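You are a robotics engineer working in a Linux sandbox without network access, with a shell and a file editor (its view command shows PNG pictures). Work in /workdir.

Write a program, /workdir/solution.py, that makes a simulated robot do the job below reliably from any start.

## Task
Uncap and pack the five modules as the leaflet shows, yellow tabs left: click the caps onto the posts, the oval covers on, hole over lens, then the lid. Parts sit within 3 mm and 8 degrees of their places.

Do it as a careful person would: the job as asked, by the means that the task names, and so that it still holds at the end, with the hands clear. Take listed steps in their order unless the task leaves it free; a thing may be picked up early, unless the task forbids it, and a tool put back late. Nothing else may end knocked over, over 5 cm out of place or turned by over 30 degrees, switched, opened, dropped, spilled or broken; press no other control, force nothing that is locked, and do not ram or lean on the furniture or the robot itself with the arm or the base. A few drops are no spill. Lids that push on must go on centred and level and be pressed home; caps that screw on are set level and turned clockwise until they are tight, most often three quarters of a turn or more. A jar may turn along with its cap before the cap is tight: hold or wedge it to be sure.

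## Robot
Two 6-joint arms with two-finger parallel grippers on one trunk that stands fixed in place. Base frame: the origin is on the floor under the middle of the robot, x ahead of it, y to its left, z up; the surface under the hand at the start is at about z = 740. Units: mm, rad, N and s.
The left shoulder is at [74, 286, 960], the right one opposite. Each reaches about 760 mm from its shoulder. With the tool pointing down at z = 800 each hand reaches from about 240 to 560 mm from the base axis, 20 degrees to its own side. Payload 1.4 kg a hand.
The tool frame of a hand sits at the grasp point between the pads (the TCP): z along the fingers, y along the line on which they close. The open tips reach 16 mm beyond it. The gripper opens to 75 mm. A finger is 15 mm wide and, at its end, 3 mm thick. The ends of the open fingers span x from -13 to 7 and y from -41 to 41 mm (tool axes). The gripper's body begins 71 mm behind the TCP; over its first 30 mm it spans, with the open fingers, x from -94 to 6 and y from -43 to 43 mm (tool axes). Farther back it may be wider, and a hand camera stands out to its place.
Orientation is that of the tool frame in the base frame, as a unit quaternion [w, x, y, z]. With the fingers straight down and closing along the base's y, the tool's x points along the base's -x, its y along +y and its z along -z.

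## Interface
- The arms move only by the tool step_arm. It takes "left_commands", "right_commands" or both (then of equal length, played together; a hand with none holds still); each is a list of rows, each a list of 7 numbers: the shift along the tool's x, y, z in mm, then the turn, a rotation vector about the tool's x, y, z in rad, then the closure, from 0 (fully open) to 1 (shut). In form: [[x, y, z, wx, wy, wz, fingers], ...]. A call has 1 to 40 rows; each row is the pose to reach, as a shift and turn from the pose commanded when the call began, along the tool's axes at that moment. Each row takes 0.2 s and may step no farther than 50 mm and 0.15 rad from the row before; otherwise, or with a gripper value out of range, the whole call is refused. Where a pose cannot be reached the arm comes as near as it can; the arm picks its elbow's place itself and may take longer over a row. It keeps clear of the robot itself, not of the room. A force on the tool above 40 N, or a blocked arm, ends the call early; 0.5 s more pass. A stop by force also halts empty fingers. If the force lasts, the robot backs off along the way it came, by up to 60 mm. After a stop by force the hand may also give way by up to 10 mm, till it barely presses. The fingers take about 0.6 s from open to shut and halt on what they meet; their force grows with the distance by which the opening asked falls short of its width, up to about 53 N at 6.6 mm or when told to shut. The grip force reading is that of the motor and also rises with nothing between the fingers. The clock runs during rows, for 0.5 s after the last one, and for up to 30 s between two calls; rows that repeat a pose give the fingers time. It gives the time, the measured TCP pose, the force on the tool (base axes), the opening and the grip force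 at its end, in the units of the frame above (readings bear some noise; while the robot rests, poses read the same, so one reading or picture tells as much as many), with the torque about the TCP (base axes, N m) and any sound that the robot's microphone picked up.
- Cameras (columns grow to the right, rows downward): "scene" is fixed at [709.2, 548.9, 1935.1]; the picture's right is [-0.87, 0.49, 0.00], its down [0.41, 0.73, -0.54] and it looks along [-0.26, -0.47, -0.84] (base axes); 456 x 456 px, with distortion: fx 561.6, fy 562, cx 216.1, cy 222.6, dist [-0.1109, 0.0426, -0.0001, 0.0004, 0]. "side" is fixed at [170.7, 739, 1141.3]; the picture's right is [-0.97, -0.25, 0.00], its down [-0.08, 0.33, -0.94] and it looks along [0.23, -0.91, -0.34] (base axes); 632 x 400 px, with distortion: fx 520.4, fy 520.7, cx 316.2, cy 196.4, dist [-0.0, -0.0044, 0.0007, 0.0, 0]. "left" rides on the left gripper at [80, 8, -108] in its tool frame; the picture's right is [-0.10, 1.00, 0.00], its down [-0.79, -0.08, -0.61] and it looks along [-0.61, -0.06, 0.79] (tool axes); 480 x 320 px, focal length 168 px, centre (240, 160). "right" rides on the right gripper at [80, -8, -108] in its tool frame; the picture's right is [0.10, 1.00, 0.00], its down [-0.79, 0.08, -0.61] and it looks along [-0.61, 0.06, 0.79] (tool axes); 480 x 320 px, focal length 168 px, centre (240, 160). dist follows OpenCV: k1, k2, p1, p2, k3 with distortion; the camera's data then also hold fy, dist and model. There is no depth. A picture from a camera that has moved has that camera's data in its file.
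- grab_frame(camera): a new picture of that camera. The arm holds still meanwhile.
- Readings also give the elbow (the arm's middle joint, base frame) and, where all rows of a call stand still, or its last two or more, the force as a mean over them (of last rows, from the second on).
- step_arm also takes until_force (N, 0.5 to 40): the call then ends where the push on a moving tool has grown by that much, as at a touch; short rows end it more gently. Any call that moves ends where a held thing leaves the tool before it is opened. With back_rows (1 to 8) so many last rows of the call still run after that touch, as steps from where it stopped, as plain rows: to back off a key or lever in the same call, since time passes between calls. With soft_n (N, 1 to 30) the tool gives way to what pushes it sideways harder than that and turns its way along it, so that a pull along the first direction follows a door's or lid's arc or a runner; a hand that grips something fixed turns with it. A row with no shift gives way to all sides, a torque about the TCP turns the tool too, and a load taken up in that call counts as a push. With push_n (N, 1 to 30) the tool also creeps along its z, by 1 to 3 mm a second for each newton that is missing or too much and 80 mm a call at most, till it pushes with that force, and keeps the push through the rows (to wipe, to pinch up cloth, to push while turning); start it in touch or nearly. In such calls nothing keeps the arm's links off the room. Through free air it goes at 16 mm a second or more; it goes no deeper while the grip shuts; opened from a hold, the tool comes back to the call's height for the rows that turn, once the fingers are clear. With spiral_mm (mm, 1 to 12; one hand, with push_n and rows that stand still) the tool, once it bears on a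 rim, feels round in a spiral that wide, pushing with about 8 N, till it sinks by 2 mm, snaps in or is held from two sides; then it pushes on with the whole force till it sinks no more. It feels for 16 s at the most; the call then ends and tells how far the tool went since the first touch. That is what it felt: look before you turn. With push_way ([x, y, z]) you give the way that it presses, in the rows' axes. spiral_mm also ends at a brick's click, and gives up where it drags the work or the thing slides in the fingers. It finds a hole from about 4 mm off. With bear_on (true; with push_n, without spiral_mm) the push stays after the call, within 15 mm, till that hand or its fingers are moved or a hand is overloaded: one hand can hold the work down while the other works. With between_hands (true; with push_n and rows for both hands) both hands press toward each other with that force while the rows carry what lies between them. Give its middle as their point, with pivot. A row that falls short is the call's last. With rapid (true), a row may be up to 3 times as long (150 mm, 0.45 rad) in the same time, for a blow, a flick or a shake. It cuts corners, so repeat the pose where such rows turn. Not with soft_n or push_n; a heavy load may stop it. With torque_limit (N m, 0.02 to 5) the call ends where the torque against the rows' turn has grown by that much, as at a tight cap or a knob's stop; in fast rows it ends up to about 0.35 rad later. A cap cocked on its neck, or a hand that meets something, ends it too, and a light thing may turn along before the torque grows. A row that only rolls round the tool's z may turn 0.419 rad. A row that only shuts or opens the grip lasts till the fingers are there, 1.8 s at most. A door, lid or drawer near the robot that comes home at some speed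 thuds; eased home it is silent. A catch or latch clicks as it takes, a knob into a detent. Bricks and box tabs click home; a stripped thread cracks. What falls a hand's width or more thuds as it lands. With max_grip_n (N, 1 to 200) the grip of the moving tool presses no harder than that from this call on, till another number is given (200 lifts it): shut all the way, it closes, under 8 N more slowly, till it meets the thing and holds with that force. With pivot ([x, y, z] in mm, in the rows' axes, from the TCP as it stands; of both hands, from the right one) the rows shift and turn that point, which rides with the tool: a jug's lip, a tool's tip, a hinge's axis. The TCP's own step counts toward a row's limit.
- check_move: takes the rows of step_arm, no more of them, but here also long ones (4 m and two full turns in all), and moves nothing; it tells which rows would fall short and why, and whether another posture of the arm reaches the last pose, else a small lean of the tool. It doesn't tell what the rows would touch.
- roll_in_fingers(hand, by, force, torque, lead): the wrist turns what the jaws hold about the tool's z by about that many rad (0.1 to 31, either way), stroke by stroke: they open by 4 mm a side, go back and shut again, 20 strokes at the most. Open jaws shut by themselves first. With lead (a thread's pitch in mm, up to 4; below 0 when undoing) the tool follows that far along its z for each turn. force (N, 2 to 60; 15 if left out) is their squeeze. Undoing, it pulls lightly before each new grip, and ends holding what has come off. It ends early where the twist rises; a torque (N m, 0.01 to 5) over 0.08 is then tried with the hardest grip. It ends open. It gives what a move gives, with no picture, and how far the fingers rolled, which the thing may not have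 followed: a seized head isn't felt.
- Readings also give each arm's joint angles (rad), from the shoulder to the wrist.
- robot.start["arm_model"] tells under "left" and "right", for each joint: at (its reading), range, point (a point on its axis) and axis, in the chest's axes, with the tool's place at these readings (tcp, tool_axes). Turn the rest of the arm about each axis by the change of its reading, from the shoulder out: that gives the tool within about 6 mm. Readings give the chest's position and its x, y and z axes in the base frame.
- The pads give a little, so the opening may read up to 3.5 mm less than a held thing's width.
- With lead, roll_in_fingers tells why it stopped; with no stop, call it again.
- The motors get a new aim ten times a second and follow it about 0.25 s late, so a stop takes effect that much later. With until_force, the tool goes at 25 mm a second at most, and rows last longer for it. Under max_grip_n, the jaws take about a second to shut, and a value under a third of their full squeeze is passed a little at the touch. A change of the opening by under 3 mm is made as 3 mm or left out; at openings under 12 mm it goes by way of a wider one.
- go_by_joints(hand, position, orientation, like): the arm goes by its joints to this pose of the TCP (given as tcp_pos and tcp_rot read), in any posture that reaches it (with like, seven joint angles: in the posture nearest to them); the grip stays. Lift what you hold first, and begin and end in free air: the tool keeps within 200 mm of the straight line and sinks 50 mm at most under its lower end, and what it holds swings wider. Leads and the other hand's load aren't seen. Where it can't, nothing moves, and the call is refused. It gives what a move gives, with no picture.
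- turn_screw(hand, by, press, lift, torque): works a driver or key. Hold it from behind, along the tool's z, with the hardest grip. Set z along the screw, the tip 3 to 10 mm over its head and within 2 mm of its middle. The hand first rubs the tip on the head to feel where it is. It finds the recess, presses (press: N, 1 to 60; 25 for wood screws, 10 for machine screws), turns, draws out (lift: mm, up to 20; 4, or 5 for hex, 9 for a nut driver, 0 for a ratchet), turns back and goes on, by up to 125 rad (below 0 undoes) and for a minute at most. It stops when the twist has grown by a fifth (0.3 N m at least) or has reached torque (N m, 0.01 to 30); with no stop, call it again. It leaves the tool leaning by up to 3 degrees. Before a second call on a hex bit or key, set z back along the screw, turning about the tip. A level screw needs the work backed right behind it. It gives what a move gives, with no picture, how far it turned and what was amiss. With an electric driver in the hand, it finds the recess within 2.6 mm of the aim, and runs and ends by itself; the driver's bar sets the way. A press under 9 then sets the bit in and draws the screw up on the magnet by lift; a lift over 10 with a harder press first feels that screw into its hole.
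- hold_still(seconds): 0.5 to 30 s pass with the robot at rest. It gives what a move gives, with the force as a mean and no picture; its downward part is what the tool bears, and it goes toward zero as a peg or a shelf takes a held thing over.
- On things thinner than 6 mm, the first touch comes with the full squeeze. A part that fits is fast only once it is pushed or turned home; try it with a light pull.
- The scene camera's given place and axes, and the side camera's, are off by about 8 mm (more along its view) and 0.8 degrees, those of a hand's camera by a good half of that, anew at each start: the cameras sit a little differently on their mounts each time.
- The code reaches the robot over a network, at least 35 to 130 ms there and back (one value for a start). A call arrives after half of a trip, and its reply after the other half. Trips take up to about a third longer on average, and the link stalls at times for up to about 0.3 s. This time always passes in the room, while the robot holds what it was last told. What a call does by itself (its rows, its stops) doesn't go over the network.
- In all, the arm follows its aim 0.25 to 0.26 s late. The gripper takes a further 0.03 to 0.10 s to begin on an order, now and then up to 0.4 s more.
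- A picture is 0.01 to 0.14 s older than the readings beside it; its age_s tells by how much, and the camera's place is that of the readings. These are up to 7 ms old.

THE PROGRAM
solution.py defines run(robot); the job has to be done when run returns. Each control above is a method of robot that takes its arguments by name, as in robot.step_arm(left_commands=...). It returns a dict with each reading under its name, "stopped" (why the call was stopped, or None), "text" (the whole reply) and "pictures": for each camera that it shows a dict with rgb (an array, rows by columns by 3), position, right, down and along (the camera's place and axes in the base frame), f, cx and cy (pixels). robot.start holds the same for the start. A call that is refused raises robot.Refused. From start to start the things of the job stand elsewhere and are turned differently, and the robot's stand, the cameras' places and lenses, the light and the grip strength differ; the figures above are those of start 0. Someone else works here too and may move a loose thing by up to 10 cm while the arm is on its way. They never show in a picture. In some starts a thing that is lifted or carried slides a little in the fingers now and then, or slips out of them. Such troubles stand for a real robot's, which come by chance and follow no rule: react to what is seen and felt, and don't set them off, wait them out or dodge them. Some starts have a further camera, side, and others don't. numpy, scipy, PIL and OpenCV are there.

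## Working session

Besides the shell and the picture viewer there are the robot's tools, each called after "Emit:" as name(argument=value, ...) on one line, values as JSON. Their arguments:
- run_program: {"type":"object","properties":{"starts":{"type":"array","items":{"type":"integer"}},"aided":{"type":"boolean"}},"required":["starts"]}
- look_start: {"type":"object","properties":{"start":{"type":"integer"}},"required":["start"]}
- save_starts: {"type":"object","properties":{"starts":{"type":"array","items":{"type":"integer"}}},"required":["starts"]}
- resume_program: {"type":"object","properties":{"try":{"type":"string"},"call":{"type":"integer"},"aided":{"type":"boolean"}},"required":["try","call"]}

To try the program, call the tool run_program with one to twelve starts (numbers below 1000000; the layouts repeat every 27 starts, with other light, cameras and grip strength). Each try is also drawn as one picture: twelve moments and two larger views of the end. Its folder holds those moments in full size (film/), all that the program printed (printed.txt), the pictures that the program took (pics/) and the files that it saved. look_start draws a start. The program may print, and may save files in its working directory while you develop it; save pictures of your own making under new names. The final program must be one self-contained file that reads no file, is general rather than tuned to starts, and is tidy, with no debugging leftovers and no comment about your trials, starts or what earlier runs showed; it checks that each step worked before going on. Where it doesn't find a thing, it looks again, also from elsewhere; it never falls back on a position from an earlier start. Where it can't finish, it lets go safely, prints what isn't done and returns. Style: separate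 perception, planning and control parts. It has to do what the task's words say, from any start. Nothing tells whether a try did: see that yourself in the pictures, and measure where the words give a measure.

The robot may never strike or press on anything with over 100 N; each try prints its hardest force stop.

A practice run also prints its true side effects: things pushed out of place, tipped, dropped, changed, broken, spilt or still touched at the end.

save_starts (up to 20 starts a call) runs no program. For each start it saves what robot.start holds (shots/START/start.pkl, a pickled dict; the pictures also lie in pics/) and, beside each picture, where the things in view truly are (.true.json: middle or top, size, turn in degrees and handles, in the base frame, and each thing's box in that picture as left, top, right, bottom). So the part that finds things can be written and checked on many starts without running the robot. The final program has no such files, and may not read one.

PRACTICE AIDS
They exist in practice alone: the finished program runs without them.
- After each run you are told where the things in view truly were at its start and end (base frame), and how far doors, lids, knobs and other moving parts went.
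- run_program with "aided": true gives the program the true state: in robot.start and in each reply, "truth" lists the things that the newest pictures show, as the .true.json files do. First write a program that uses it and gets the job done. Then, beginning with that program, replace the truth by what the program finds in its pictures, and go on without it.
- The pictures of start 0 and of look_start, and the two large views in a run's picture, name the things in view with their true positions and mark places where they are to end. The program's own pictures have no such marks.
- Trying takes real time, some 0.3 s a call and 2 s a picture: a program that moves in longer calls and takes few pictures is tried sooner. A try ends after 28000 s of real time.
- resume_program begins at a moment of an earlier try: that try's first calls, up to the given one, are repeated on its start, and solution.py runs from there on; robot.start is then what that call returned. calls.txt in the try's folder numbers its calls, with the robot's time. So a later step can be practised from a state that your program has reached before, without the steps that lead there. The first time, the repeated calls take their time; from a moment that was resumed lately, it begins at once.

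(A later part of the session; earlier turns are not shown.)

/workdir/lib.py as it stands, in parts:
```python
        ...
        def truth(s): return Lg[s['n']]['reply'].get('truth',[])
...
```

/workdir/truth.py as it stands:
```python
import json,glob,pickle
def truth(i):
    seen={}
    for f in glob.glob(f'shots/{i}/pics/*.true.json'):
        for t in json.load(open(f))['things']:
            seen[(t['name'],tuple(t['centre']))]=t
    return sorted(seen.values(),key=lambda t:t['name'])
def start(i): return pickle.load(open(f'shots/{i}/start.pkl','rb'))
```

```bash
cd /workdir; cat src/b_shapes.py
```

```text
# ======================================================================================
# Shapes of the things, each in its own frame with z = 0 at its foot
# ======================================================================================

GREY, BLUE, VALUE, RED, GOLD = range(5)       # the picture channel in which an outline shows best
DARK, BRIGHT, EITHER = 1, -1, 0       # how the inside of an outline compares with the outside


def rounded_box(half_x, half_y, radius, spacing, centre=(0.0, 0.0)):
    """Points and outward normals, anticlockwise round a box with round corners."""
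    points, normals = [], []
    for k in range(4):
        turn = rotation([0, 0, k * np.pi / 2])[:2, :2]
        a, b = ((half_x, half_y), (half_y, half_x))[k % 2]
        count = int(round(2 * (b - radius) / spacing))
        for y in (b - radius) * ((2 * np.arange(count) + 1) / max(count, 1) - 1):
            points.append(turn @ [a, y])
            normals.append(turn[:, 0])
        count = int(round(radius * np.pi / 2 / spacing))
        for angle in (np.arange(count) + 0.5) / max(count, 1) * np.pi / 2:
            normal = np.array([np.cos(angle), np.sin(angle)])
            points.append(turn @ ([a - radius, b - radius] + radius * normal))
            normals.append(turn @ normal)
    return np.array(points) + centre, np.array(normals)


def circle(radius, spacing, centre=(0.0, 0.0)):
    return rounded_box(radius, radius, radius, spacing, centre)


def polygon(corners, spacing):
    points, normals = [], []
    for a, b in zip(np.array(corners), np.roll(corners, -1, axis=0)):
        length = np.linalg.norm(b - a)
        count = max(1, int(round(length / spacing)))
        points += [a + (b - a) * (k + 0.5) / count for k in range(count)]
        normals += [np.array([b[1] - a[1], a[0] - b[0]]) / length] * count
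    return np.array(points), np.array(normals)


def stack(line, rings):
    """The points of a closed line at several heights; rings are pairs of inset and height."""
    xy, normals = line
    return np.array([np.column_stack([xy - inset * normals, np.full(len(xy), height)]) for inset, height in rings])


def box_corners(low, high):
    return np.array(list(itertools.product(*zip(low, high))), float)


class Part:
    """Anything that shows edges: edges(eye) gives their points, tangents, channels and polarities."""

    channel, polarity = VALUE, DARK

    def edges(self, eye):
        points, tangents = self.outline(eye)
        return points, tangents, np.full(len(points), self.channel), np.full(len(points), self.polarity)


class Rim(Part):
    """The outline of a low prism, seen from above; with far_side, only that of its top."""

    def __init__(self, line, low, high, channel, polarity, far_side=False):
        (self.xy, self.normal), self.low, self.high = line, low, high
        self.channel, self.polarity, self.far_side = channel, polarity, far_side
        self.corners = stack(line, [(0, low), (0, high)]).reshape(-1, 3)

    def outline(self, eye):
        far = ((self.xy - eye[:2]) * self.normal).sum(1) > 0
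        points = np.column_stack([self.xy, np.where(far, self.high, self.low)])
        keep = far | (not self.far_side)
        return points[keep], np.cross(UP, np.column_stack([self.normal, 0 * far]))[keep]


class Mark(Rim):
    """A flat outline, which shows only on the side that it faces."""

    def __init__(self, line, height, channel, polarity, facing=1):
        super().__init__(line, height, height, channel, polarity)
        self.facing = facing

    def outline(self, eye):
        points, tangents = super().outline(eye)
        keep = self.facing * (eye[2] - self.high) > 0.25 * np.linalg.norm(points - eye, axis=1)
        return points[keep], self.facing * tangents[keep]


class Solid(Part):
    """A convex body; its outline is the hull of its corners as seen from the eye."""

    def __init__(self, corners, count=44, channel=VALUE, polarity=DARK):
        self.corners, self.count = np.reshape(corners, (-1, 3)), count
        self.channel, self.polarity = channel, polarity

    def flatten(self, eye, points):
        ahead = self.corners.mean(0) - eye
        right = np.cross(ahead, [0.31, 0.53, 0.79])
        axes = np.array([right, np.cross(right, ahead), ahead])
        local = (points - eye) @ (axes / np.linalg.norm(axes, axis=1, keepdims=True)).T
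        return (np.linalg.norm(ahead) * local[:, :2] / np.maximum(local[:, 2:], 5.0)).astype(np.float32)

    def outline(self, eye):
        flat = self.flatten(eye, self.corners)
        order = cv2.convexHull(flat, returnPoints=False)[:, 0]
        order = np.r_[order, order[0]]
        way = np.r_[0, np.cumsum(np.linalg.norm(np.diff(flat[order], axis=0), axis=1))]
        places = np.interp((np.arange(self.count) + 0.5) / self.count * way[-1], way, np.arange(len(way)))
        a, b = self.corners[order[places.astype(int)]], self.corners[order[places.astype(int) + 1]]
        return a + (b - a) * (places % 1)[:, None], (b - a) / np.linalg.norm(b - a, axis=1, keepdims=True)

    def overlaps(self, eye, points, margin=0.8):
        hull = cv2.convexHull(self.flatten(eye, self.corners))
        return np.array([cv2.pointPolygonTest(hull, (float(x), float(y)), True) > -margin
                         for x, y in self.flatten(eye, points)], bool)


class Sunk(Solid):
    """A body in a pocket. The pocket is dark, so the outline shows only against the flange."""

    def __init__(self, corners, flange):
        super().__init__(corners, 70)
        self.flange = flange

    def outline(self, eye):
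        points, tangents = super().outline(eye)
        behind = eye + (points - eye) * (eye[2] - self.flange) / (eye[2] - points[:, 2:])
        keep = (Block(np.eye(4), POCKET_HALF, POCKET_HALF, 40, 8.2).distance(behind + UP) > 1.5) & (points[:, 2] > self.flange)
        return points[keep], tangents[keep]


class Shape:
    """Parts that belong together; of several solids, only the common outline counts."""

    def __init__(self, *parts):
        self.parts = parts
        self.corners = np.vstack([part.corners for part in parts])

    def edges(self, eye):
        solids = [part for part in self.parts if isinstance(part, Solid)]
        found = []
        for part in self.parts:
            edges = part.edges(eye)
            for other in solids if part in solids else ():
                if other is not part:
                    free = ~other.overlaps(eye, edges[0])
                    edges = [values[free] for values in edges]
            found.append(edges)
        return [np.concatenate(values) for values in zip(*found)]


class Placed:
    """A shape at a pose within another frame."""

    def __init__(self, shape, frame):
        self.shape, self.frame = shape, frame
        self.corners = apply(frame, shape.corners)

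    def edges(self, eye):
        points, tangents, channel, polarity = self.shape.edges(apply(inverse(self.frame), eye))
        return apply(self.frame, points), tangents @ self.frame[:3, :3].T, channel, polarity


class Fingers(Part):
    """The outline of both fingers in the tool frame, as the hand's own camera sees it."""

    OUTER = np.column_stack([np.full(11, 6.0),
                             [1.99, 3.64, 5.01, 6.43, 7.54, 9.93, 12.47, 14.97, 17.06, 19.15, 20.83],
                             [16.6, 10.1, 2.1, -5.9, -11.9, -17.9, -23.9, -29.9, -34.9, -39.9, -43.9]])
    INNER = np.array([(2.12, -0.39, 16.1), (-9.08, -0.12, 10.1), (-17.67, 0.23, 2.1), (-24.58, 0.59, -5.9),
                      (-32.8, 1.04, -15.9), (-40.98, 1.49, -25.9)])
    TIP = np.array([5.0, 1.2, 16.2])

    def __init__(self, width):
        self.width = width

    def outline(self, eye):
        points, tangents = [], []
        for side in (-1, 1):
            for line, sense in ((self.OUTER, -side), (self.INNER, side)):
                line = (line + [0, self.width / 2, 0]) * [1, side, 1]
                for a, b in zip(line[:-1], line[1:]):
                    points += [a + (b - a) * (k + 0.5) / 4 for k in range(4)]
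                    tangents += [sense * (b - a) / np.linalg.norm(b - a)] * 4
            points.append((self.TIP + [0, self.width / 2, 0]) * [1, side, 1])
            tangents.append([0.0, -1.0, 0.0])
        return np.array(points), np.array(tangents)


def gripper_hulls(width):
    """Convex pieces of the gripper, in the tool frame, for a given opening."""
    tip = [(6.6, 0, 16), (6.6, 2, 16), (-7, 0, 16), (-7, 2, 16)]
    middle = [(6.6, 0, -13), (6.6, 7.2, -13), (-28, 0, -13), (-28, 4, -13)]
    root = [(6.6, 0, -70), (6.6, 23, -70), (6.6, 22, -48), (-94, 0, -66), (-94, 12, -70), (-52, 0, -45)]
    hulls = [(np.array(piece, float) + [0, width / 2, 0]) * [1, side, 1]
             for side in (-1, 1) for piece in (tip + middle, middle + root)]
    half = max(45.0, width / 2 + 23)
    return hulls + [box_corners((-94, -half, -100), (6.6, half, -63))]


class Block:
    """An upright box with round corners, as an obstacle."""

    def __init__(self, frame, half_x, half_y, height, radius=0.0):
        self.centre = frame @ pose([0, 0, height / 2])
        self.half, self.radius = np.array([half_x, half_y, height / 2]), radius

    def distance(self, points):
        beyond = np.abs((points - self.centre[:3, 3]) @ self.centre[:3, :3]) - self.half
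        flat = beyond[..., :2] + self.radius
        sideways = np.linalg.norm(np.maximum(flat, 0), axis=-1) + np.minimum(flat.max(-1), 0) - self.radius
        upward = beyond[..., 2]
        return np.hypot(np.maximum(sideways, 0), np.maximum(upward, 0)) + np.minimum(np.maximum(sideways, upward), 0)


class Hollowed(Block):
    """A block with others cut out of it."""

    def __init__(self, block, hollows):
        self.block, self.hollows = block, hollows

    def distance(self, points):
        return np.max([self.block.distance(points)] + [-hollow.distance(points) for hollow in self.hollows], axis=0)


class Kind:
    """A sort of thing: how it looks, how big it is, and where and how hard it is gripped."""

    def __init__(self, name, shape, size, height, period, low, squeeze, waist=None, steepest=46, seated=None):
        self.name, self.shape, self.height = name, shape, height
        self.seated = seated or shape   # how it looks in its seat
        self.size = size                # half length, half width and corner radius of its footprint
        self.waist = waist or size      # the same where the pads take it
        self.period = period            # the turn after which it looks the same, 0 if it is round
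        self.low = low                  # the height of the finger tips' lowest corner
        self.squeeze = squeeze
        self.steepest = steepest * DEG  # how far the fingers may lean
        self.long = size[0] > 50
        self.oval = self.waist[0] < self.waist[1]

    def width(self, grips):
        """Its width between the pads, for poses of the tool in its frame."""
        above, below = (2 * (np.abs(grips[..., :2, 1]) @ [half_x - radius, half_y - radius] + radius)
                        for half_x, half_y, radius in (self.waist, self.size))
        return np.where(grips[..., 2, 2] < 0, above, below)

    def askew(self, grips):
        """The angle by which an oval thing turns between the pads, till its flat sides lie against them."""
        return self.oval * (grips[..., 2, 2] < 0) * wrap(np.arctan2(grips[..., 1, 1], grips[..., 0, 1]), np.pi)

    def squared(self, grips):
        """The grips as they will be once the thing has settled between the pads."""
        if self.long:
            turn = np.cross(grips[..., :3, 1] * np.sign(grips[..., 1:2, 1]), [0, 1, 0])
            return pose(grips[..., :3, 3], rotation(turn) @ grips[..., :3, :3])
        return pose(axes=rotation(-self.askew(grips)[..., None] * UP)) @ grips


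TABLE_Z = 740.0
TURN = 2 * np.pi
HALF_TURN = flat_pose(0, 0, 0, np.pi)
COVER_FLIP = pose([0, 0, 10.3], rotation([0, np.pi, 0]))

PLATE_TOP, POST_PITCH, POCKET_PITCH, POCKET_HALF = 10.0, 45.0, 33.6, 14.8
NEST = flat_pose(-75.0, 0, PLATE_TOP, np.pi / 2)
POSTS = [pose([0, POST_PITCH * k, PLATE_TOP]) for k in range(-2, 3)]
POST_HEIGHT, CAP_ON_POST, CAP_ON_MODULE = 17.9, 11.7, 11.0
POCKET_FLOOR, COVER_ON_MODULE, LID_ON_BLISTER = 1.0, 12.0, 5.5
BRACKET_CORNERS = np.array([(-22.5, 71), (-17.62, 71), (-17.62, 85.02), (17.62, 85.02),
                            (17.62, 71), (22.5, 71), (22.5, 89.9), (-22.5, 89.9)])
BRACKETS = Shape(*[Rim(polygon(side * BRACKET_CORNERS + NEST[:2, 3], 5.0), PLATE_TOP, PLATE_TOP + 5, GREY, DARK)
                   for side in (-1, 1)])
PLATE_RIM = Rim(rounded_box(67.64, 118.62, 0, 12.0, (-41.25, 0)), 0, PLATE_TOP, GREY, BRIGHT, far_side=True)
POST = Solid(stack(circle(12.62, 1.6), [(4.1, 17.85), (1.88, 15.6), (0, 9.1), (0, 0)]), 30, BLUE)
BARE_PLATE = Shape(PLATE_RIM, BRACKETS, *[Placed(POST, frame) for frame in POSTS])

CAP_BODY = stack(circle(12.29, 1.6), [(2.54, 10.6), (0.23, 6.4), (0, 5.0), (0, 0)])
CAP_DISC = Mark(circle(6.79, 2.0), 10.6, GREY, BRIGHT)
MODULE_BASE = stack(circle(12.5, 1.6), [(1.1, 10.5), (0, 7.8), (0, 0)])
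MODULE_HEAD = Solid(stack(rounded_box(6.66, 10.3, 6.66, 1.6), [(0, 19.75), (0, 9)]))
CONTACTS = Mark(rounded_box(5.65, 3.08, 0, 1.4), 0, GOLD, BRIGHT, facing=-1)
TAB = np.array([-13.2, 0, 4.0])
COVER_BODY = Solid(stack(rounded_box(8.55, 12.55, 8.55, 1.6), [(1.0, 10.3), (0, 8.8), (0, 0)]))
COVER_RING = Mark(circle(4.41, 1.4, (0, -1.45)), 10.3, GREY, BRIGHT)
FLANGE = Mark(rounded_box(89.3, 21.95, 0, 6.0), 12, GREY, BRIGHT)
POCKETS = [flat_pose(POCKET_PITCH * k, 0, POCKET_FLOOR, np.pi) for k in range(-2, 3)]
POCKET_RIMS = [Mark(rounded_box(POCKET_HALF, POCKET_HALF, 8.2, 4.0, frame[:2, 3]), 12, GREY, DARK) for frame in POCKETS]

ROUND = (12.4, 12.4, 12.4)
CAP = Kind("cap", Shape(Solid(CAP_BODY), CAP_DISC), ROUND, 10.6, 0, 1.0, 35, steepest=31)
CAPPED = Kind("capped module",
              Shape(Solid([CAP_BODY[0] + CAP_ON_MODULE * UP, CAP_BODY[1] + CAP_ON_MODULE * UP, MODULE_BASE[-1]]),
                    Placed(CAP_DISC, pose(CAP_ON_MODULE * UP))), ROUND, 21.6, 0, 11.5, 35, steepest=31)
MODULE = Kind("module", Shape(Solid(MODULE_BASE), MODULE_HEAD), ROUND, 19.75, TURN, 12.0, 20, waist=(7.0, 10.6, 7.0),
              seated=Sunk(MODULE_HEAD.corners, 11.0))
COVER = Kind("cover", Shape(COVER_BODY, COVER_RING), (8.55, 12.55, 8.55), 10.3, TURN, 2.5, 45, steepest=53,
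             seated=Shape(Sunk(COVER_BODY.corners, -1.0), COVER_RING))
OVERTURNED_COVER = Kind("overturned cover", Placed(COVER.shape, COVER_FLIP), COVER.size, 10.3, np.pi, 4.0, 30)
BLISTER = Kind("blister", Shape(FLANGE, *POCKET_RIMS), (89.3, 21.95, 0.0), 12.0, np.pi, 5.5, 15, steepest=36)
LID = Kind("lid", Mark(rounded_box(91.5, 24.0, 0, 4.0), 19.2, GREY, BRIGHT), (92.0, 24.4, 0.0), 19.2, np.pi, 4.0, 20,
           steepest=36, seated=Mark(rounded_box(91.5, 24.0, 0, 4.0), 19.2, GREY, EITHER))
LID_OVER_TRAY = Solid(stack(rounded_box(92.0, 24.5, 2.0, 1.5), [(1.9, 19.2), (0.6, 18.6), (0, 17.2), (0, 0)]), 160, RED)

TRAY_SIZES, TRAY_RIM, TRAY_FLOOR, TRAY_HEIGHT = [(119.5, 109.5), (119.5, 69.5)], 10.5, 8.0, 13.0
LEAFLET_HALF, LEAFLET_SLANT = 211.5, 303.0
LEAFLET_FACE = pose(axes=rotation([0, -60 * DEG, 0])) @ pose([LEAFLET_SLANT / 2, 0, 0])
LEAFLET = Placed(Mark(rounded_box(LEAFLET_SLANT / 2, LEAFLET_HALF, 0, 18.0), 0, GREY, BRIGHT), LEAFLET_FACE)
```

```bash
cd /workdir; cat src/c_vision.py; grep -n "^def \|^class \|^    def \|^[A-Z_]* *=" src/a_geometry.py
```

```text
# ======================================================================================
# Perception: pictures, and fitting shapes to them
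# ======================================================================================

GAMMA = 2.2


def shade(light):
    """The picture's value for an amount of light."""
    return 255 * np.maximum(light, 0) ** (1 / GAMMA)


def sample(image, uv):
    """The image's values at any array of pixel positions."""
    flat = np.asarray(uv, np.float32).reshape(-1, 2)
    padded = np.zeros((-(-len(flat) // 1024) * 1024, 2), np.float32)
    padded[:len(flat)] = flat
    if not len(flat):
        return np.zeros(np.shape(uv)[:-1] + image.shape[2:], image.dtype)
    values = cv2.remap(image, padded.reshape(-1, 1024, 2), None, cv2.INTER_CUBIC, borderMode=cv2.BORDER_REPLICATE)
    return values.reshape((-1,) + image.shape[2:])[:len(flat)].reshape(np.shape(uv)[:-1] + image.shape[2:])


def picture_pose(picture):
    return pose(picture["position"], nearest_rotation(np.transpose([picture[k] for k in ("right", "down", "along")])))


class Shot:
    """A picture without distortion, the pose of its camera, and the pixels that are hidden."""

    def __init__(self, picture, camera=None):
        self.camera = picture_pose(picture) if camera is None else camera
        self.focal = np.array([picture["f"], picture.get("fy", picture["f"])])
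        self.centre = np.array([picture["cx"], picture["cy"]]) - 0.5
        rgb = np.ascontiguousarray(picture["rgb"], np.uint8)
        if "dist" in picture:
            matrix = np.array([[self.focal[0], 0, self.centre[0]], [0, self.focal[1], self.centre[1]], [0, 0, 1]])
            rgb = cv2.undistort(rgb, matrix, np.array(picture["dist"], float))
        self.rgb = rgb.astype(np.float32)
        light = (self.rgb / 255) ** GAMMA
        self.channels = [light.mean(2), light[..., 2].copy(), light.max(2), light[..., 0] - light[..., 1],
                         light[..., 1] - light[..., 2] + 0.005]
        self.hidden = np.zeros(rgb.shape[:2], np.uint8)
        self.blurred = {}

    def smooth(self, channel, blur):
        if (channel, blur) not in self.blurred:
            self.blurred[channel, blur] = cv2.GaussianBlur(np.log(shade(self.channels[channel]) + 15), (0, 0), blur)
        return self.blurred[channel, blur]

    @property
    def eye(self):
        return self.camera[:3, 3]

    def pixels(self, local):
        return local[..., :2] / np.maximum(local[..., 2:], 0.1) * self.focal + self.centre

    def project(self, points):
        return self.pixels(apply(inverse(self.camera), points))

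    def on_plane(self, uv, height):
        local = (np.asarray(uv, float) - self.centre) / self.focal
        rays = np.concatenate([local, np.ones(local.shape[:-1] + (1,))], -1) @ self.camera[:3, :3].T
        return self.eye + rays * (height - self.eye[2]) / np.minimum(rays[..., 2:], -1e-3)

    def masked(self, hulls, margin=2):
        """The same shot with these convex bodies hidden as well."""
        shot = Shot.__new__(Shot)
        shot.__dict__.update(self.__dict__)
        mask = np.zeros_like(self.hidden)
        for hull in hulls:
            local = apply(inverse(self.camera), hull)
            if local[:, 2].max() > 5:
                uv = np.round(np.clip(self.pixels(local), -4000, 4000)).astype(np.int32)
                cv2.fillConvexPoly(mask, cv2.convexHull(uv), 1)
        if margin:
            mask = cv2.dilate(mask, cv2.getStructuringElement(cv2.MORPH_ELLIPSE, (2 * margin + 1,) * 2))
        shot.hidden = self.hidden | mask
        return shot

    def sees(self, uv):
        ij = np.round(uv).astype(int)
        size = np.array(self.hidden.shape[::-1])
        inside = ((ij >= 3) & (ij < size - 3)).all(-1)
        ij = np.clip(ij, 0, size - 1)
        return inside & (self.hidden[ij[..., 1], ij[..., 0]] == 0)

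    def share_seen(self, shape, frame):
        points = shape.edges(apply(inverse(frame), self.eye))[0]
        return self.sees(self.project(apply(frame, points))).sum() / max(len(points), 1)

    def edge_pixels(self, frame, points, tangents):
        """Where edges of a thing at this pose (or these poses) lie, and their outward normals."""
        relative = inverse(self.camera) @ frame
        local = apply(relative, points)
        normal = np.cross(local, tangents @ np.swapaxes(relative[..., :3, :3], -1, -2))[..., :2]
        return self.pixels(local), normal / (np.linalg.norm(normal, axis=-1, keepdims=True) + 1e-9), local


def find_edges(image, uv, normals, reach, polarity):
    """The offset and the height of the clearest step in brightness along each normal."""
    offsets = np.arange(-reach - 1, reach + 1.01, 0.5)
    lines = uv[:, None] + offsets[:, None] * normals[:, None]
    sideways = (normals[:, ::-1] * [1, -1])[:, None]
    profile = sample(image, np.stack([lines - sideways, lines, lines + sideways])).mean(0)
    slope, offsets = profile[:, 2:] - profile[:, :-2], offsets[1:-1]
    slope = np.where(polarity[:, None] == EITHER, np.abs(slope), slope * polarity[:, None])
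    height = np.abs(shade(profile[:, 2:]) - shade(profile[:, :-2])) * (slope > 0)
    peak = np.zeros(slope.shape, bool)
    peak[:, 1:-1] = (slope[:, 1:-1] >= slope[:, :-2]) & (slope[:, 1:-1] > slope[:, 2:])
    merit = np.where(peak, height, 0) * np.exp(-0.5 * (offsets / reach) ** 2)
    k, rows = merit.argmax(1).clip(1, len(offsets) - 2), np.arange(len(uv))
    before, best, after = slope[rows, k - 1], slope[rows, k], slope[rows, k + 1]
    found = merit.max(1) > 0
    offset = offsets[k] + 0.25 * (before - after) / np.minimum(before - 2 * best + after, -1e-12)
    return np.where(found, offset, 0), np.where(found, height[rows, k], 0)


def contrast(shot, shape, frames, blur=1.2, limit=0.4):
    """For each pose, how well the shape's edges lie on steps in brightness."""
    eye = apply(inverse(frames[len(frames) // 2]), shot.eye)
    points, tangents, channel, polarity = shape.edges(eye)
    uv, normals, _ = shot.edge_pixels(frames, points, tangents)
    steps = np.zeros(uv.shape[:2], np.float32)
    for k in np.unique(channel):
        image = shot.smooth(k, blur)
        here, stride = uv[:, channel == k], normals[:, channel == k] * 1.3 * blur
        steps[:, channel == k] = sample(image, here + stride) - sample(image, here - stride)
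    steps = np.clip(np.where(polarity == EITHER, np.abs(steps), steps * polarity), -limit, limit)
    seen = shot.sees(uv)
    return (steps * seen).sum(1) / np.maximum(seen.sum(1), 0.5 * len(points) + 1)


def best_pose(shot, shape, frames, **options):
    return frames[contrast(shot, shape, frames, **options).argmax()]


def search_near(shots, shape, frame, reach, turns=(0.0,), step=1.0, **options):
    """The best contrast of a shape that is shifted and turned on its floor, and its pose there."""
    shifts, found = pose(grid(span(reach, step), span(reach, step), [0])), []
    for turn in turns:
        frames = frame @ shifts @ flat_pose(0, 0, 0, turn)
        scores = np.mean([contrast(shot, shape, frames, **options) for shot in shots], axis=0)
        found.append((scores.max(), frames[scores.argmax()]))
    return max(found, key=lambda pair: pair[0])


def grid(*ranges):
    return np.stack(np.meshgrid(*ranges, indexing="ij"), -1).reshape(-1, len(ranges))


def span(half, step):
    count = int(round(half / step))
    return np.arange(-count, count + 1) * step


class Fit:
    """A shape's pose as found in a shot; information is about a step in the thing's own frame."""

    def __init__(self, frame, information, matched, visible):
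        self.pose, self.information, self.matched = frame, information, matched
        self.share = matched / max(visible, 1)


def fit_shape(shot, shape, start, spread, expected=None, reaches=(4, 2.5, 1.5), faintest=5.0):
    """Move a shape from the start pose onto the picture's edges.

    spread holds the standard deviations, or the covariance, of a step from the expected pose, in
    the thing's frame. A slight bloom of all bright areas over the dark ones is allowed for.
    """
    expected = start if expected is None else expected
    prior = np.diag(1 / np.square(spread)) if np.ndim(spread) == 1 else np.linalg.inv(spread)
    frame = start
    for reach in reaches:
        points, tangents, channel, polarity = shape.edges(apply(inverse(frame), shot.eye))
        uv, normals, _ = shot.edge_pixels(frame, points, tangents)
        seen = shot.sees(uv)
        offset, height = np.zeros(len(uv)), np.zeros(len(uv))
        for k in np.unique(channel[seen]):
            pick = seen & (channel == k)
            offset[pick], height[pick] = find_edges(shot.channels[k], uv[pick], normals[pick], reach, polarity[pick])
        target = uv + offset[:, None] * normals
        clear = (height > faintest) * np.minimum(1, height / (3 * faintest))
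        for scale in np.array([0.6, 0.4, 0.3, 0.3]) * reach:
            relative = inverse(shot.camera) @ frame
            local = apply(relative, points)
            error = ((shot.pixels(local) - target) * normals).sum(1)
            depth = np.maximum(local[:, 2:], 5.0)
            across = normals * shot.focal / depth
            pull = np.column_stack([across, -(across * local[:, :2] / depth).sum(1)]) @ relative[:3, :3]
            jacobian = np.hstack([pull, np.cross(points, pull)])
            weight = clear / (1 + (error / scale) ** 2) ** 2 / 0.4 ** 2
            bloom = weight * polarity / np.sqrt(weight @ polarity ** 2 + 0.15 ** -2)
            weighted = jacobian.T * weight - np.outer(jacobian.T @ bloom, bloom)
            information = weighted @ jacobian
            gradient = weighted @ error + prior @ pose_step(inverse(expected) @ frame)
            frame = frame @ step_pose(-np.linalg.solve(information + prior, gradient))
    return Fit(frame, information, int(((clear > 0) & (np.abs(error) < 0.7)).sum()), int(seen.sum()))


def find_mount(picture, tool):
    """The hand camera's true pose in the tool frame, from the outline of the open fingers."""
    nominal = inverse(tool) @ picture_pose(picture)
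    shot = Shot(picture, np.eye(4))
    expected = inverse(nominal)
    fingers = Fingers(75.0)
    start = best_pose(shot, fingers, pose(grid(span(10, 2), span(10, 2), span(20, 4))) @ expected, blur=1.5)
    fit = fit_shape(shot, fingers, start, [6, 6, 6, 0.006, 0.006, 0.006], expected, (4, 3, 2, 1.5))
    return inverse(fit.pose), fit.share


def blobs(mask, smallest):
    count, _, stats, centres = cv2.connectedComponentsWithStats(mask.astype(np.uint8))
    return [(centres[k], stats[k, 4]) for k in range(1, count) if stats[k, 4] >= smallest]


def yellowness(rgb):
    red, green, blue = np.moveaxis(rgb, -1, 0)
    return (np.minimum(red, 1.15 * green) - blue) / (red + 20)


def guess_plate(shots):
    """The plate's rough pose, from its row of five yellow posts, or None."""
    row = POST_PITCH * np.arange(-2, 3)
    best, best_score = None, 2.5
    for shot in shots:
        found = [shot.on_plane(uv, TABLE_Z + 17)[:2] for uv, _ in blobs(yellowness(shot.rgb) > 0.42, 15)]
        found = np.array([xy for xy in found if 200 < xy[0] < 750 and abs(xy[1]) < 450]).reshape(-1, 2)
        for a, b in itertools.permutations(found, 2):
            gaps = round(np.linalg.norm(b - a) / POST_PITCH)
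            along = (b - a) / np.linalg.norm(b - a)
            if not 2 <= gaps <= 4 or along[1] < 0.7:
                continue
            posts = a + (row[:, None] - row[0]) * (b - a) / (gaps * POST_PITCH)
            miss = np.linalg.norm(posts[:, None] - found, axis=2).min(1)
            score = np.exp(-(miss / 8) ** 2).sum() - abs(np.linalg.norm(b - a) / gaps - POST_PITCH) / 10
            if score > best_score:
                best, best_score = flat_pose(*posts[2], TABLE_Z, np.arctan2(-along[0], along[1])), score
    return best


def search_plate(shot, shape, expected):
    """The plate's pose in a shot whose camera may be off by several degrees."""
    frame = expected
    for turn, roll, depth, step, blur in ((0.26, 0.12, 0.0, 0.02, 2.5), (0.03, 0.06, 24.0, 0.01, 1.5)):
        steps = grid([0], [0], span(depth, 8.0), span(turn, step), span(turn, step), span(roll, 2 * step))
        frame = best_pose(shot, shape, shot.camera @ step_pose(steps) @ inverse(shot.camera) @ frame, blur=blur)
    return fit_shape(shot, shape, frame, [20, 20, 20, 0.1, 0.1, 0.1], reaches=(7, 5, 3, 2, 1.5))


class Map:
    """A grid on a level plane, onto which shots are laid."""

    CELL = 2.0

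    def __init__(self, low, high, height):
        xs, ys = (np.arange(a, b, self.CELL) for a, b in zip(low, high))
        self.points = grid(xs, ys, [height]).reshape(len(xs), len(ys), 3)

    def lay(self, shot, image):
        """The image's values on the grid, and where the shot has a fair view of it."""
        uv = shot.project(self.points)
        rays = shot.eye - self.points
        return sample(image, uv), shot.sees(uv) & (rays[..., 2] > 0.4 * np.linalg.norm(rays, axis=-1))

    def slopes(self, shots, channel, faint):
        """The direction of the sharp steps in brightness that the shots agree on."""
        total, count = 0.0, 0.5
        for shot in shots:
            image, seen = self.lay(shot, shot.smooth(channel, 0.5))
            image = cv2.GaussianBlur(image, (0, 0), 1.2)
            slope = np.stack(np.gradient(image), -1)
            broad = np.linalg.norm(cv2.GaussianBlur(slope, (0, 0), 4.0), axis=-1, keepdims=True)
            seen = cv2.erode(seen.astype(np.uint8), np.ones((5, 5)))[..., None]
            total = total + seen * slope / (np.linalg.norm(slope, axis=-1, keepdims=True) + broad + faint)
            count = count + seen
        return (total / count).astype(np.float32)

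    def match(self, shots, half, channel, faint):
        """The best place for a bright rectangle, and how well its long sides and its ends show."""
        slopes = self.slopes(shots, channel, faint)
        xy, normals = rounded_box(*half, 0, self.CELL)
        ends = np.abs(normals[:, 0]) > 0.5
        weights = np.where(ends, 0.4 / ends.sum(), 0.6 / (~ends).sum())
        size, found = int(np.hypot(*half) / self.CELL) + 2, []
        for yaw in np.arange(0, np.pi, 1.5 * DEG):
            turn = rotation(yaw * UP)[:2, :2]
            kernel = np.zeros((2 * size + 1, 2 * size + 1, 2), np.float32)
            cells = np.round(xy @ turn.T / self.CELL).astype(int) + size
            np.add.at(kernel, tuple(cells.T), -weights[:, None] * normals @ turn.T)
            score = sum(cv2.filter2D(slopes[..., k], -1, kernel[..., k], borderType=cv2.BORDER_CONSTANT) for k in (0, 1))
            x, y, _ = self.points.reshape(-1, 3)[score.argmax()]
            found.append((float(score.max()), x, y, yaw))
        score, x, y, yaw = max(found)
        return score, flat_pose(x, y, TABLE_Z, yaw)

    def dark_spots(self, shot):
        """The middles of dark patches of the size of a module or a cover."""
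        image, seen = self.lay(shot, shade(shot.channels[VALUE]))
        around = cv2.medianBlur(np.clip(image, 0, 255).astype(np.uint8), 41)
        dark = cv2.morphologyEx((image < 0.68 * around).astype(np.uint8), cv2.MORPH_CLOSE, np.ones((3, 3)))
        dark = cv2.morphologyEx(dark * seen, cv2.MORPH_OPEN, np.ones((3, 3)))
        return [self.points[int(round(row)), int(round(column))] for (column, row), area in blobs(dark, 25) if area < 420]


def match(shot, shape, start):
    """How well a small thing that stands near this pose shows, and its fit."""
    fit = fit_shape(shot, shape, start, [3, 3, 1, 1e-3, 1e-3, 0.3], reaches=(2, 1.5))
    return contrast(shot, shape, fit.pose[None], blur=0.6, limit=0.6)[0] * fit.share ** 2, fit


def tab_evidence(shot, frame):
    """Above zero if a module's yellow tab is where the pose has it, below zero if it is opposite."""
    evidence = 0.0
    for sense in (1, -1):
        points = apply(frame, (TAB + grid(span(1.5, 1.5), span(4.5, 1.5), span(3, 1.5))) * [sense, sense, 1])
        ray = shot.eye - points.mean(0)
        uv = shot.project(points)
        if -sense * frame[:3, 0] @ ray > -0.05 * np.linalg.norm(ray) and shot.sees(uv).mean() > 0.7:
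            evidence += sense * np.clip(np.percentile(yellowness(sample(shot.rgb, uv)), 90) - 0.22, -0.1, 0.3)
    return evidence


def ring_evidence(shot, frame):
    """The same for a cover, whose white ring lies off its middle, away from the hole."""
    outline = fit_shape(shot, COVER_BODY, frame, [2, 2, 1, 1e-3, 1e-3, 0.1], reaches=(2, 1.5))
    rings = contrast(shot, COVER_RING, np.array([outline.pose, outline.pose @ HALF_TURN]), blur=0.6, limit=1.0)
    return (rings[0] - rings[1]) * outline.share


FRONT_EVIDENCE = {MODULE: tab_evidence, COVER: ring_evidence}
18:DEG = np.pi / 180
19:UP = np.array([0.0, 0.0, 1.0])
20:FINGERS_DOWN = np.diag([-1.0, 1.0, -1.0])
23:def skew(v):
30:def rotation(vector):
38:def rotation_vector(matrix):
42:def pose(position=(0.0, 0.0, 0.0), axes=None):
50:def flat_pose(x, y, z, yaw=0.0):
54:def inverse(frame):
59:def apply(frame, points):
64:def step_pose(step):
70:def pose_step(frame):
74:def shifted(frame, shift):
80:def raised(frame, height):
84:def between(a, b, share):
91:def yaw_of(frame):
95:def tilt_of(frame):
99:def wrap(angle, period=2 * np.pi):
103:def nearest_rotation(matrix):
108:def tool_axes(yaw=0.0, lean=0.0):
113:class Chain:
122:    def __init__(self, start, side):
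134:    def frames(self, q):
146:    def forward(self, q):
149:    def jacobian(self, q):
154:    def posture(self, goal):
174:    def solve(self, goal):
187:    def margin(self, q):
```

```bash
cd /workdir; cat lib.py | head -60; cat dips.py; cat up.py mont.py dv.sh; python -c "
from truth import *
for t in truth(5):
    if t['name'].startswith(('oval','sample','round','blister')): print(t)
" | awk '!s[substr($0,1,16)]++' | cut -c1-260
```

```text
import glob,pickle
for _f in sorted(glob.glob('/workdir/src/[a-y]_*.py')): exec(compile(open(_f).read(),_f,'exec'))
np.set_printoptions(precision=2,suppress=True,linewidth=170)
from truth import *; from mont import mont
def loadlog(run): return pickle.load(open(sorted(glob.glob(f'/workdir/runs/{run}/log.pkl')+glob.glob(f'/workdir/runs/{run}*/log.pkl'),key=len)[0],'rb'))
def logshot(e):
    (side,pic),=e['reply']['pictures'].items()
    if side not in e['arms']: return Shot(pic)
    a=e['arms'][side]; return Shot(pic,a['tool']@a['mount']).masked([apply(a['tool'],h) for h in gripper_hulls(a['width'])])
def crop(shot,centre,half=40,s=5,shapes=(),gamma=1.0):
    c=np.round(centre).astype(int); hx,hy=(half,half) if np.isscalar(half) else half
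    im=cv2.getRectSubPix(shot.rgb,(2*hx+1,2*hy+1),(float(c[0]),float(c[1])))
    im=cv2.resize(255*(im/255)**gamma,None,fx=s,fy=s,interpolation=cv2.INTER_CUBIC).clip(0,255).astype(np.uint8)[...,::-1].copy()
    for k,(shape,T) in enumerate(shapes):
        P,t,_,_=shape.edges(apply(inverse(T),shot.eye)); uv=shot.edge_pixels(T,P,t)[0]
        for u in uv[shot.sees(uv)]: cv2.circle(im,tuple((((u-c+[hx,hy]+.5)*s-.5)*16).clip(-1e5,1e5).astype(int)),16,[(0,255,0),(255,0,255),(255,255,0)][k%3],-1,cv2.LINE_AA,4)
    return im
def shape_ba(make,p,ps,views,iters=4,reach=(3,2,1.5,1.5),faint=5,verbose=True):
    """views: list of [shot,pose,spread,expected]"""
    p=np.array(p,float); p0=p.copy(); ps=np.array(ps,float)
    for it in range(iters):
        sh0=make(p); shs=[make(p+1e-3*np.eye(len(p))[k]) for k in range(len(p))]
        H=np.diag(1/ps**2); g=(p-p0)/ps**2; allr=[]; shares=[]
        for v in views:
            shot,T,sp,ex=v[:4]; f=fit_shape(shot,sh0,T,sp,ex,reaches=(reach[min(it,len(reach)-1)],1.5),faintest=faint); v[1]=T=f.pose; shares.append(f.share)
            eye=apply(inverse(T),shot.eye); P,t,ch,po=sh0.edges(eye); uv,n,_=shot.edge_pixels(T,P,t); seen=shot.sees(uv)
            off=np.zeros(len(uv)); h=np.zeros(len(uv))
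            for k in np.unique(ch[seen]):
                m=seen&(ch==k); off[m],h[m]=find_edges(shot.channels[k],uv[m],n[m],reach[min(it,len(reach)-1)],po[m])
            w=(h>faint)*np.minimum(1,h/(3*faint))/(1+(off/.8)**2)**2/.4**2
            Js=[]
            for s in shs:
                Q=s.edges(eye)[0]; d=((shot.project(apply(T,Q))-uv)*n).sum(1)/1e-3 if len(Q)==len(P) else np.zeros(len(P)); Js.append(np.where(abs(d)<20,d,0))
            Js=np.array(Js).T
            Jp=np.array([((shot.project(apply(T@step_pose(1e-4*e),P))-uv)*n).sum(1)/1e-4 for e in np.eye(6)]).T
            A=Jp.T@(Jp*w[:,None])+np.diag(1/np.square(sp)); B=Js.T@(Jp*w[:,None]); gp=Jp.T@(w*-off)+pose_step(inverse(ex)@T)/np.square(sp)
            H=H+Js.T@(Js*w[:,None])-B@np.linalg.solve(A,B.T); g=g+Js.T@(w*-off)-B@np.linalg.solve(A,gp); allr.append(off[h>faint])
        p=p-np.linalg.solve(H,g)
        if verbose and it in(0,iters-1): print(it,p,'mad %.2f share %.2f'%(1.48*np.median(abs(np.concatenate(allr))),np.mean(shares)))
    if verbose: print('  sd',np.sqrt(np.diag(np.linalg.inv(H))))
    return p
def show_views(views,shape,n=24,half=30,s=4,cols=6,gamma=.6,out='v/a.png',step=1):
    mont([crop(v[0],v[0].project(apply(v[1],shape.corners.mean(0))),half,s,[(shape,v[1])],gamma) for v in views[::step][:n]],cols,out)
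def last_pics(run,n=6,cols=2,s=1.5,skip=0,box=None,gamma=1.,out='v/a.png'):
    P=[e for e in loadlog(run) if e['name']=='grab_frame']; P=P[len(P)-n-skip:len(P)-skip]; ims=[]
    for e in P:
        (k,p),=e['reply']['pictures'].items(); im=p['rgb'][...,::-1]
        if box and k in('left','right'): im=im[box[1]:box[3],box[0]:box[2]]; f=s
        else: f=s*((box[2]-box[0]) if box else 480)/im.shape[1]
        ims.append(cv2.resize((255*(im/255.)**gamma).astype(np.uint8),None,fx=f,fy=f,interpolation=cv2.INTER_CUBIC))
    mont(ims,cols,out,['%d %s'%(e['n'],e['args']['camera']) for e in P])
def hand_shots(run,skip=16):
    return [(e,logshot(e)) for e in [e for e in loadlog(run) if e['name']=='grab_frame' and e['args']['camera'] in('left','right')][skip:]]
def tpose(t): return flat_pose(*t['centre'][:2],t['foot_top_z'][0],t['yaw']*DEG)
def vis(sh,shape,T):
    P=shape.edges(apply(inverse(T),sh.eye))[0]; W=apply(T,P); return (sh.sees(sh.project(W))&(apply(inverse(sh.camera),W)[:,2]>30)).mean()
import sys as _s, types as _t
_m=_t.ModuleType('sol'); _s.modules['sol']=_m
def _kind(name): return next(v for v in globals().values() if isinstance(v, Kind) and v.name == name)
for _k,_v in list(globals().items()):
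from lib import *
import sys,re,glob
run=sys.argv[1]
L={e['n']:e for e in loadlog(run)}
f=sorted(glob.glob(f'runs/{run}/dev.txt')+glob.glob(f'runs/{run}*/dev.txt'),key=len)[0]
n=0
for line in open(f):
    m=re.match(r'\s+(\d+) (held|lined|inspect)',line)
    if m: n=int(m.group(1))
    if 'lined cover' in line or 'snap' in line and n>0 and last_cover or 'no way' in line: print(line.strip()[:60])
    if m: last_cover='cover' in line
    if 'dipped' in line:
        T=L[n]['reply']['truth']; tcp=np.array(L[n]['reply'].get('right_tcp_pos') or L[n-1]['reply']['right_tcp_pos'])
        cs=[t for t in T if t['name'].startswith('oval') and t['centre'][2]>769 ]; ms=[t for t in T if t['name'].startswith('sample')]
        if not cs: print('?'); continue
        c=cs[0]; mo=min(ms,key=lambda t:np.linalg.norm(np.subtract(t['centre'],c['centre'])))
        print(' ',n,re.sub(r'\s+',' ',line.strip()[7:]).split('] [')[1][:34],'| true',np.subtract(c['centre'],mo['centre']).astype(int),'yaw %d %d tilt %s %s'%(c['yaw'],mo['yaw'],c['tilt'],mo['tilt']),mo['centre'][:2])
import sys,cv2
# up.py in out scale [x0 y0 x1 y1]
im=cv2.imread(sys.argv[1]); s=float(sys.argv[3])
if len(sys.argv)>4:
    x0,y0,x1,y1=map(int,sys.argv[4:8]); im=im[y0:y1,x0:x1]
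cv2.imwrite(sys.argv[2],cv2.resize(im,None,fx=s,fy=s,interpolation=cv2.INTER_CUBIC))
import sys,cv2,numpy as np
def mont(ims,cols,out=None,labels=None):
    h=max(i.shape[0] for i in ims); w=max(i.shape[1] for i in ims)
    rows=(len(ims)+cols-1)//cols
    M=np.zeros((rows*h,cols*w,3),np.uint8)
    for k,i in enumerate(ims):
        if i.ndim==2: i=cv2.cvtColor(i,cv2.COLOR_GRAY2BGR)
        r,c=divmod(k,cols); M[r*h:r*h+i.shape[0],c*w:c*w+i.shape[1]]=i
        if labels: cv2.putText(M,str(labels[k]),(c*w+4,r*h+16),0,0.55,(0,255,255),2)
    if out: cv2.imwrite(out,M)
    return M
#!/bin/bash
f=runs/$1/dev.txt; [ -f $f ] || f=$(ls runs/$1*/dev.txt | head -1)
grep -v "cal \|survey cap\|survey cover\|plate \|checkpoint\|mount" $f | cut -c1-${W:-170} | sed 's/^ *//; s/  */ /g'
{'name': 'blister strip', 'centre': [356.0, -287.0, 746.0], 'size': [179.0, 44.0, 12.0], 'yaw': -90.0, 'tilt': 0, 'foot_top_z': [740.0, 751.0], 'box': [3, 118, 100, 148]}
{'name': 'oval face cover', 'centre': [544.0, -48.0, 745.0], 'size': [18.0, 24.0, 10.0], 'yaw': 6.0, 'tilt': 0, 'foot_top_z': [740.0, 750.0]}
{'name': 'round transport cap', 'centre': [416.0, 344.0, 765.0], 'size': [24.0, 24.0, 11.0], 'yaw': -50.0, 'tilt': 0, 'foot_top_z': [759.0, 770.0], 'box': [355, 118, 371, 131]}
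{'name': 'sample module', 'centre': [416.0, 344.0, 758.0], 'size': [25.0, 25.0, 20.0], 'yaw': -50.0, 'tilt': 0, 'foot_top_z': [748.0, 768.0], 'box': [352, 116, 367, 128]}
```

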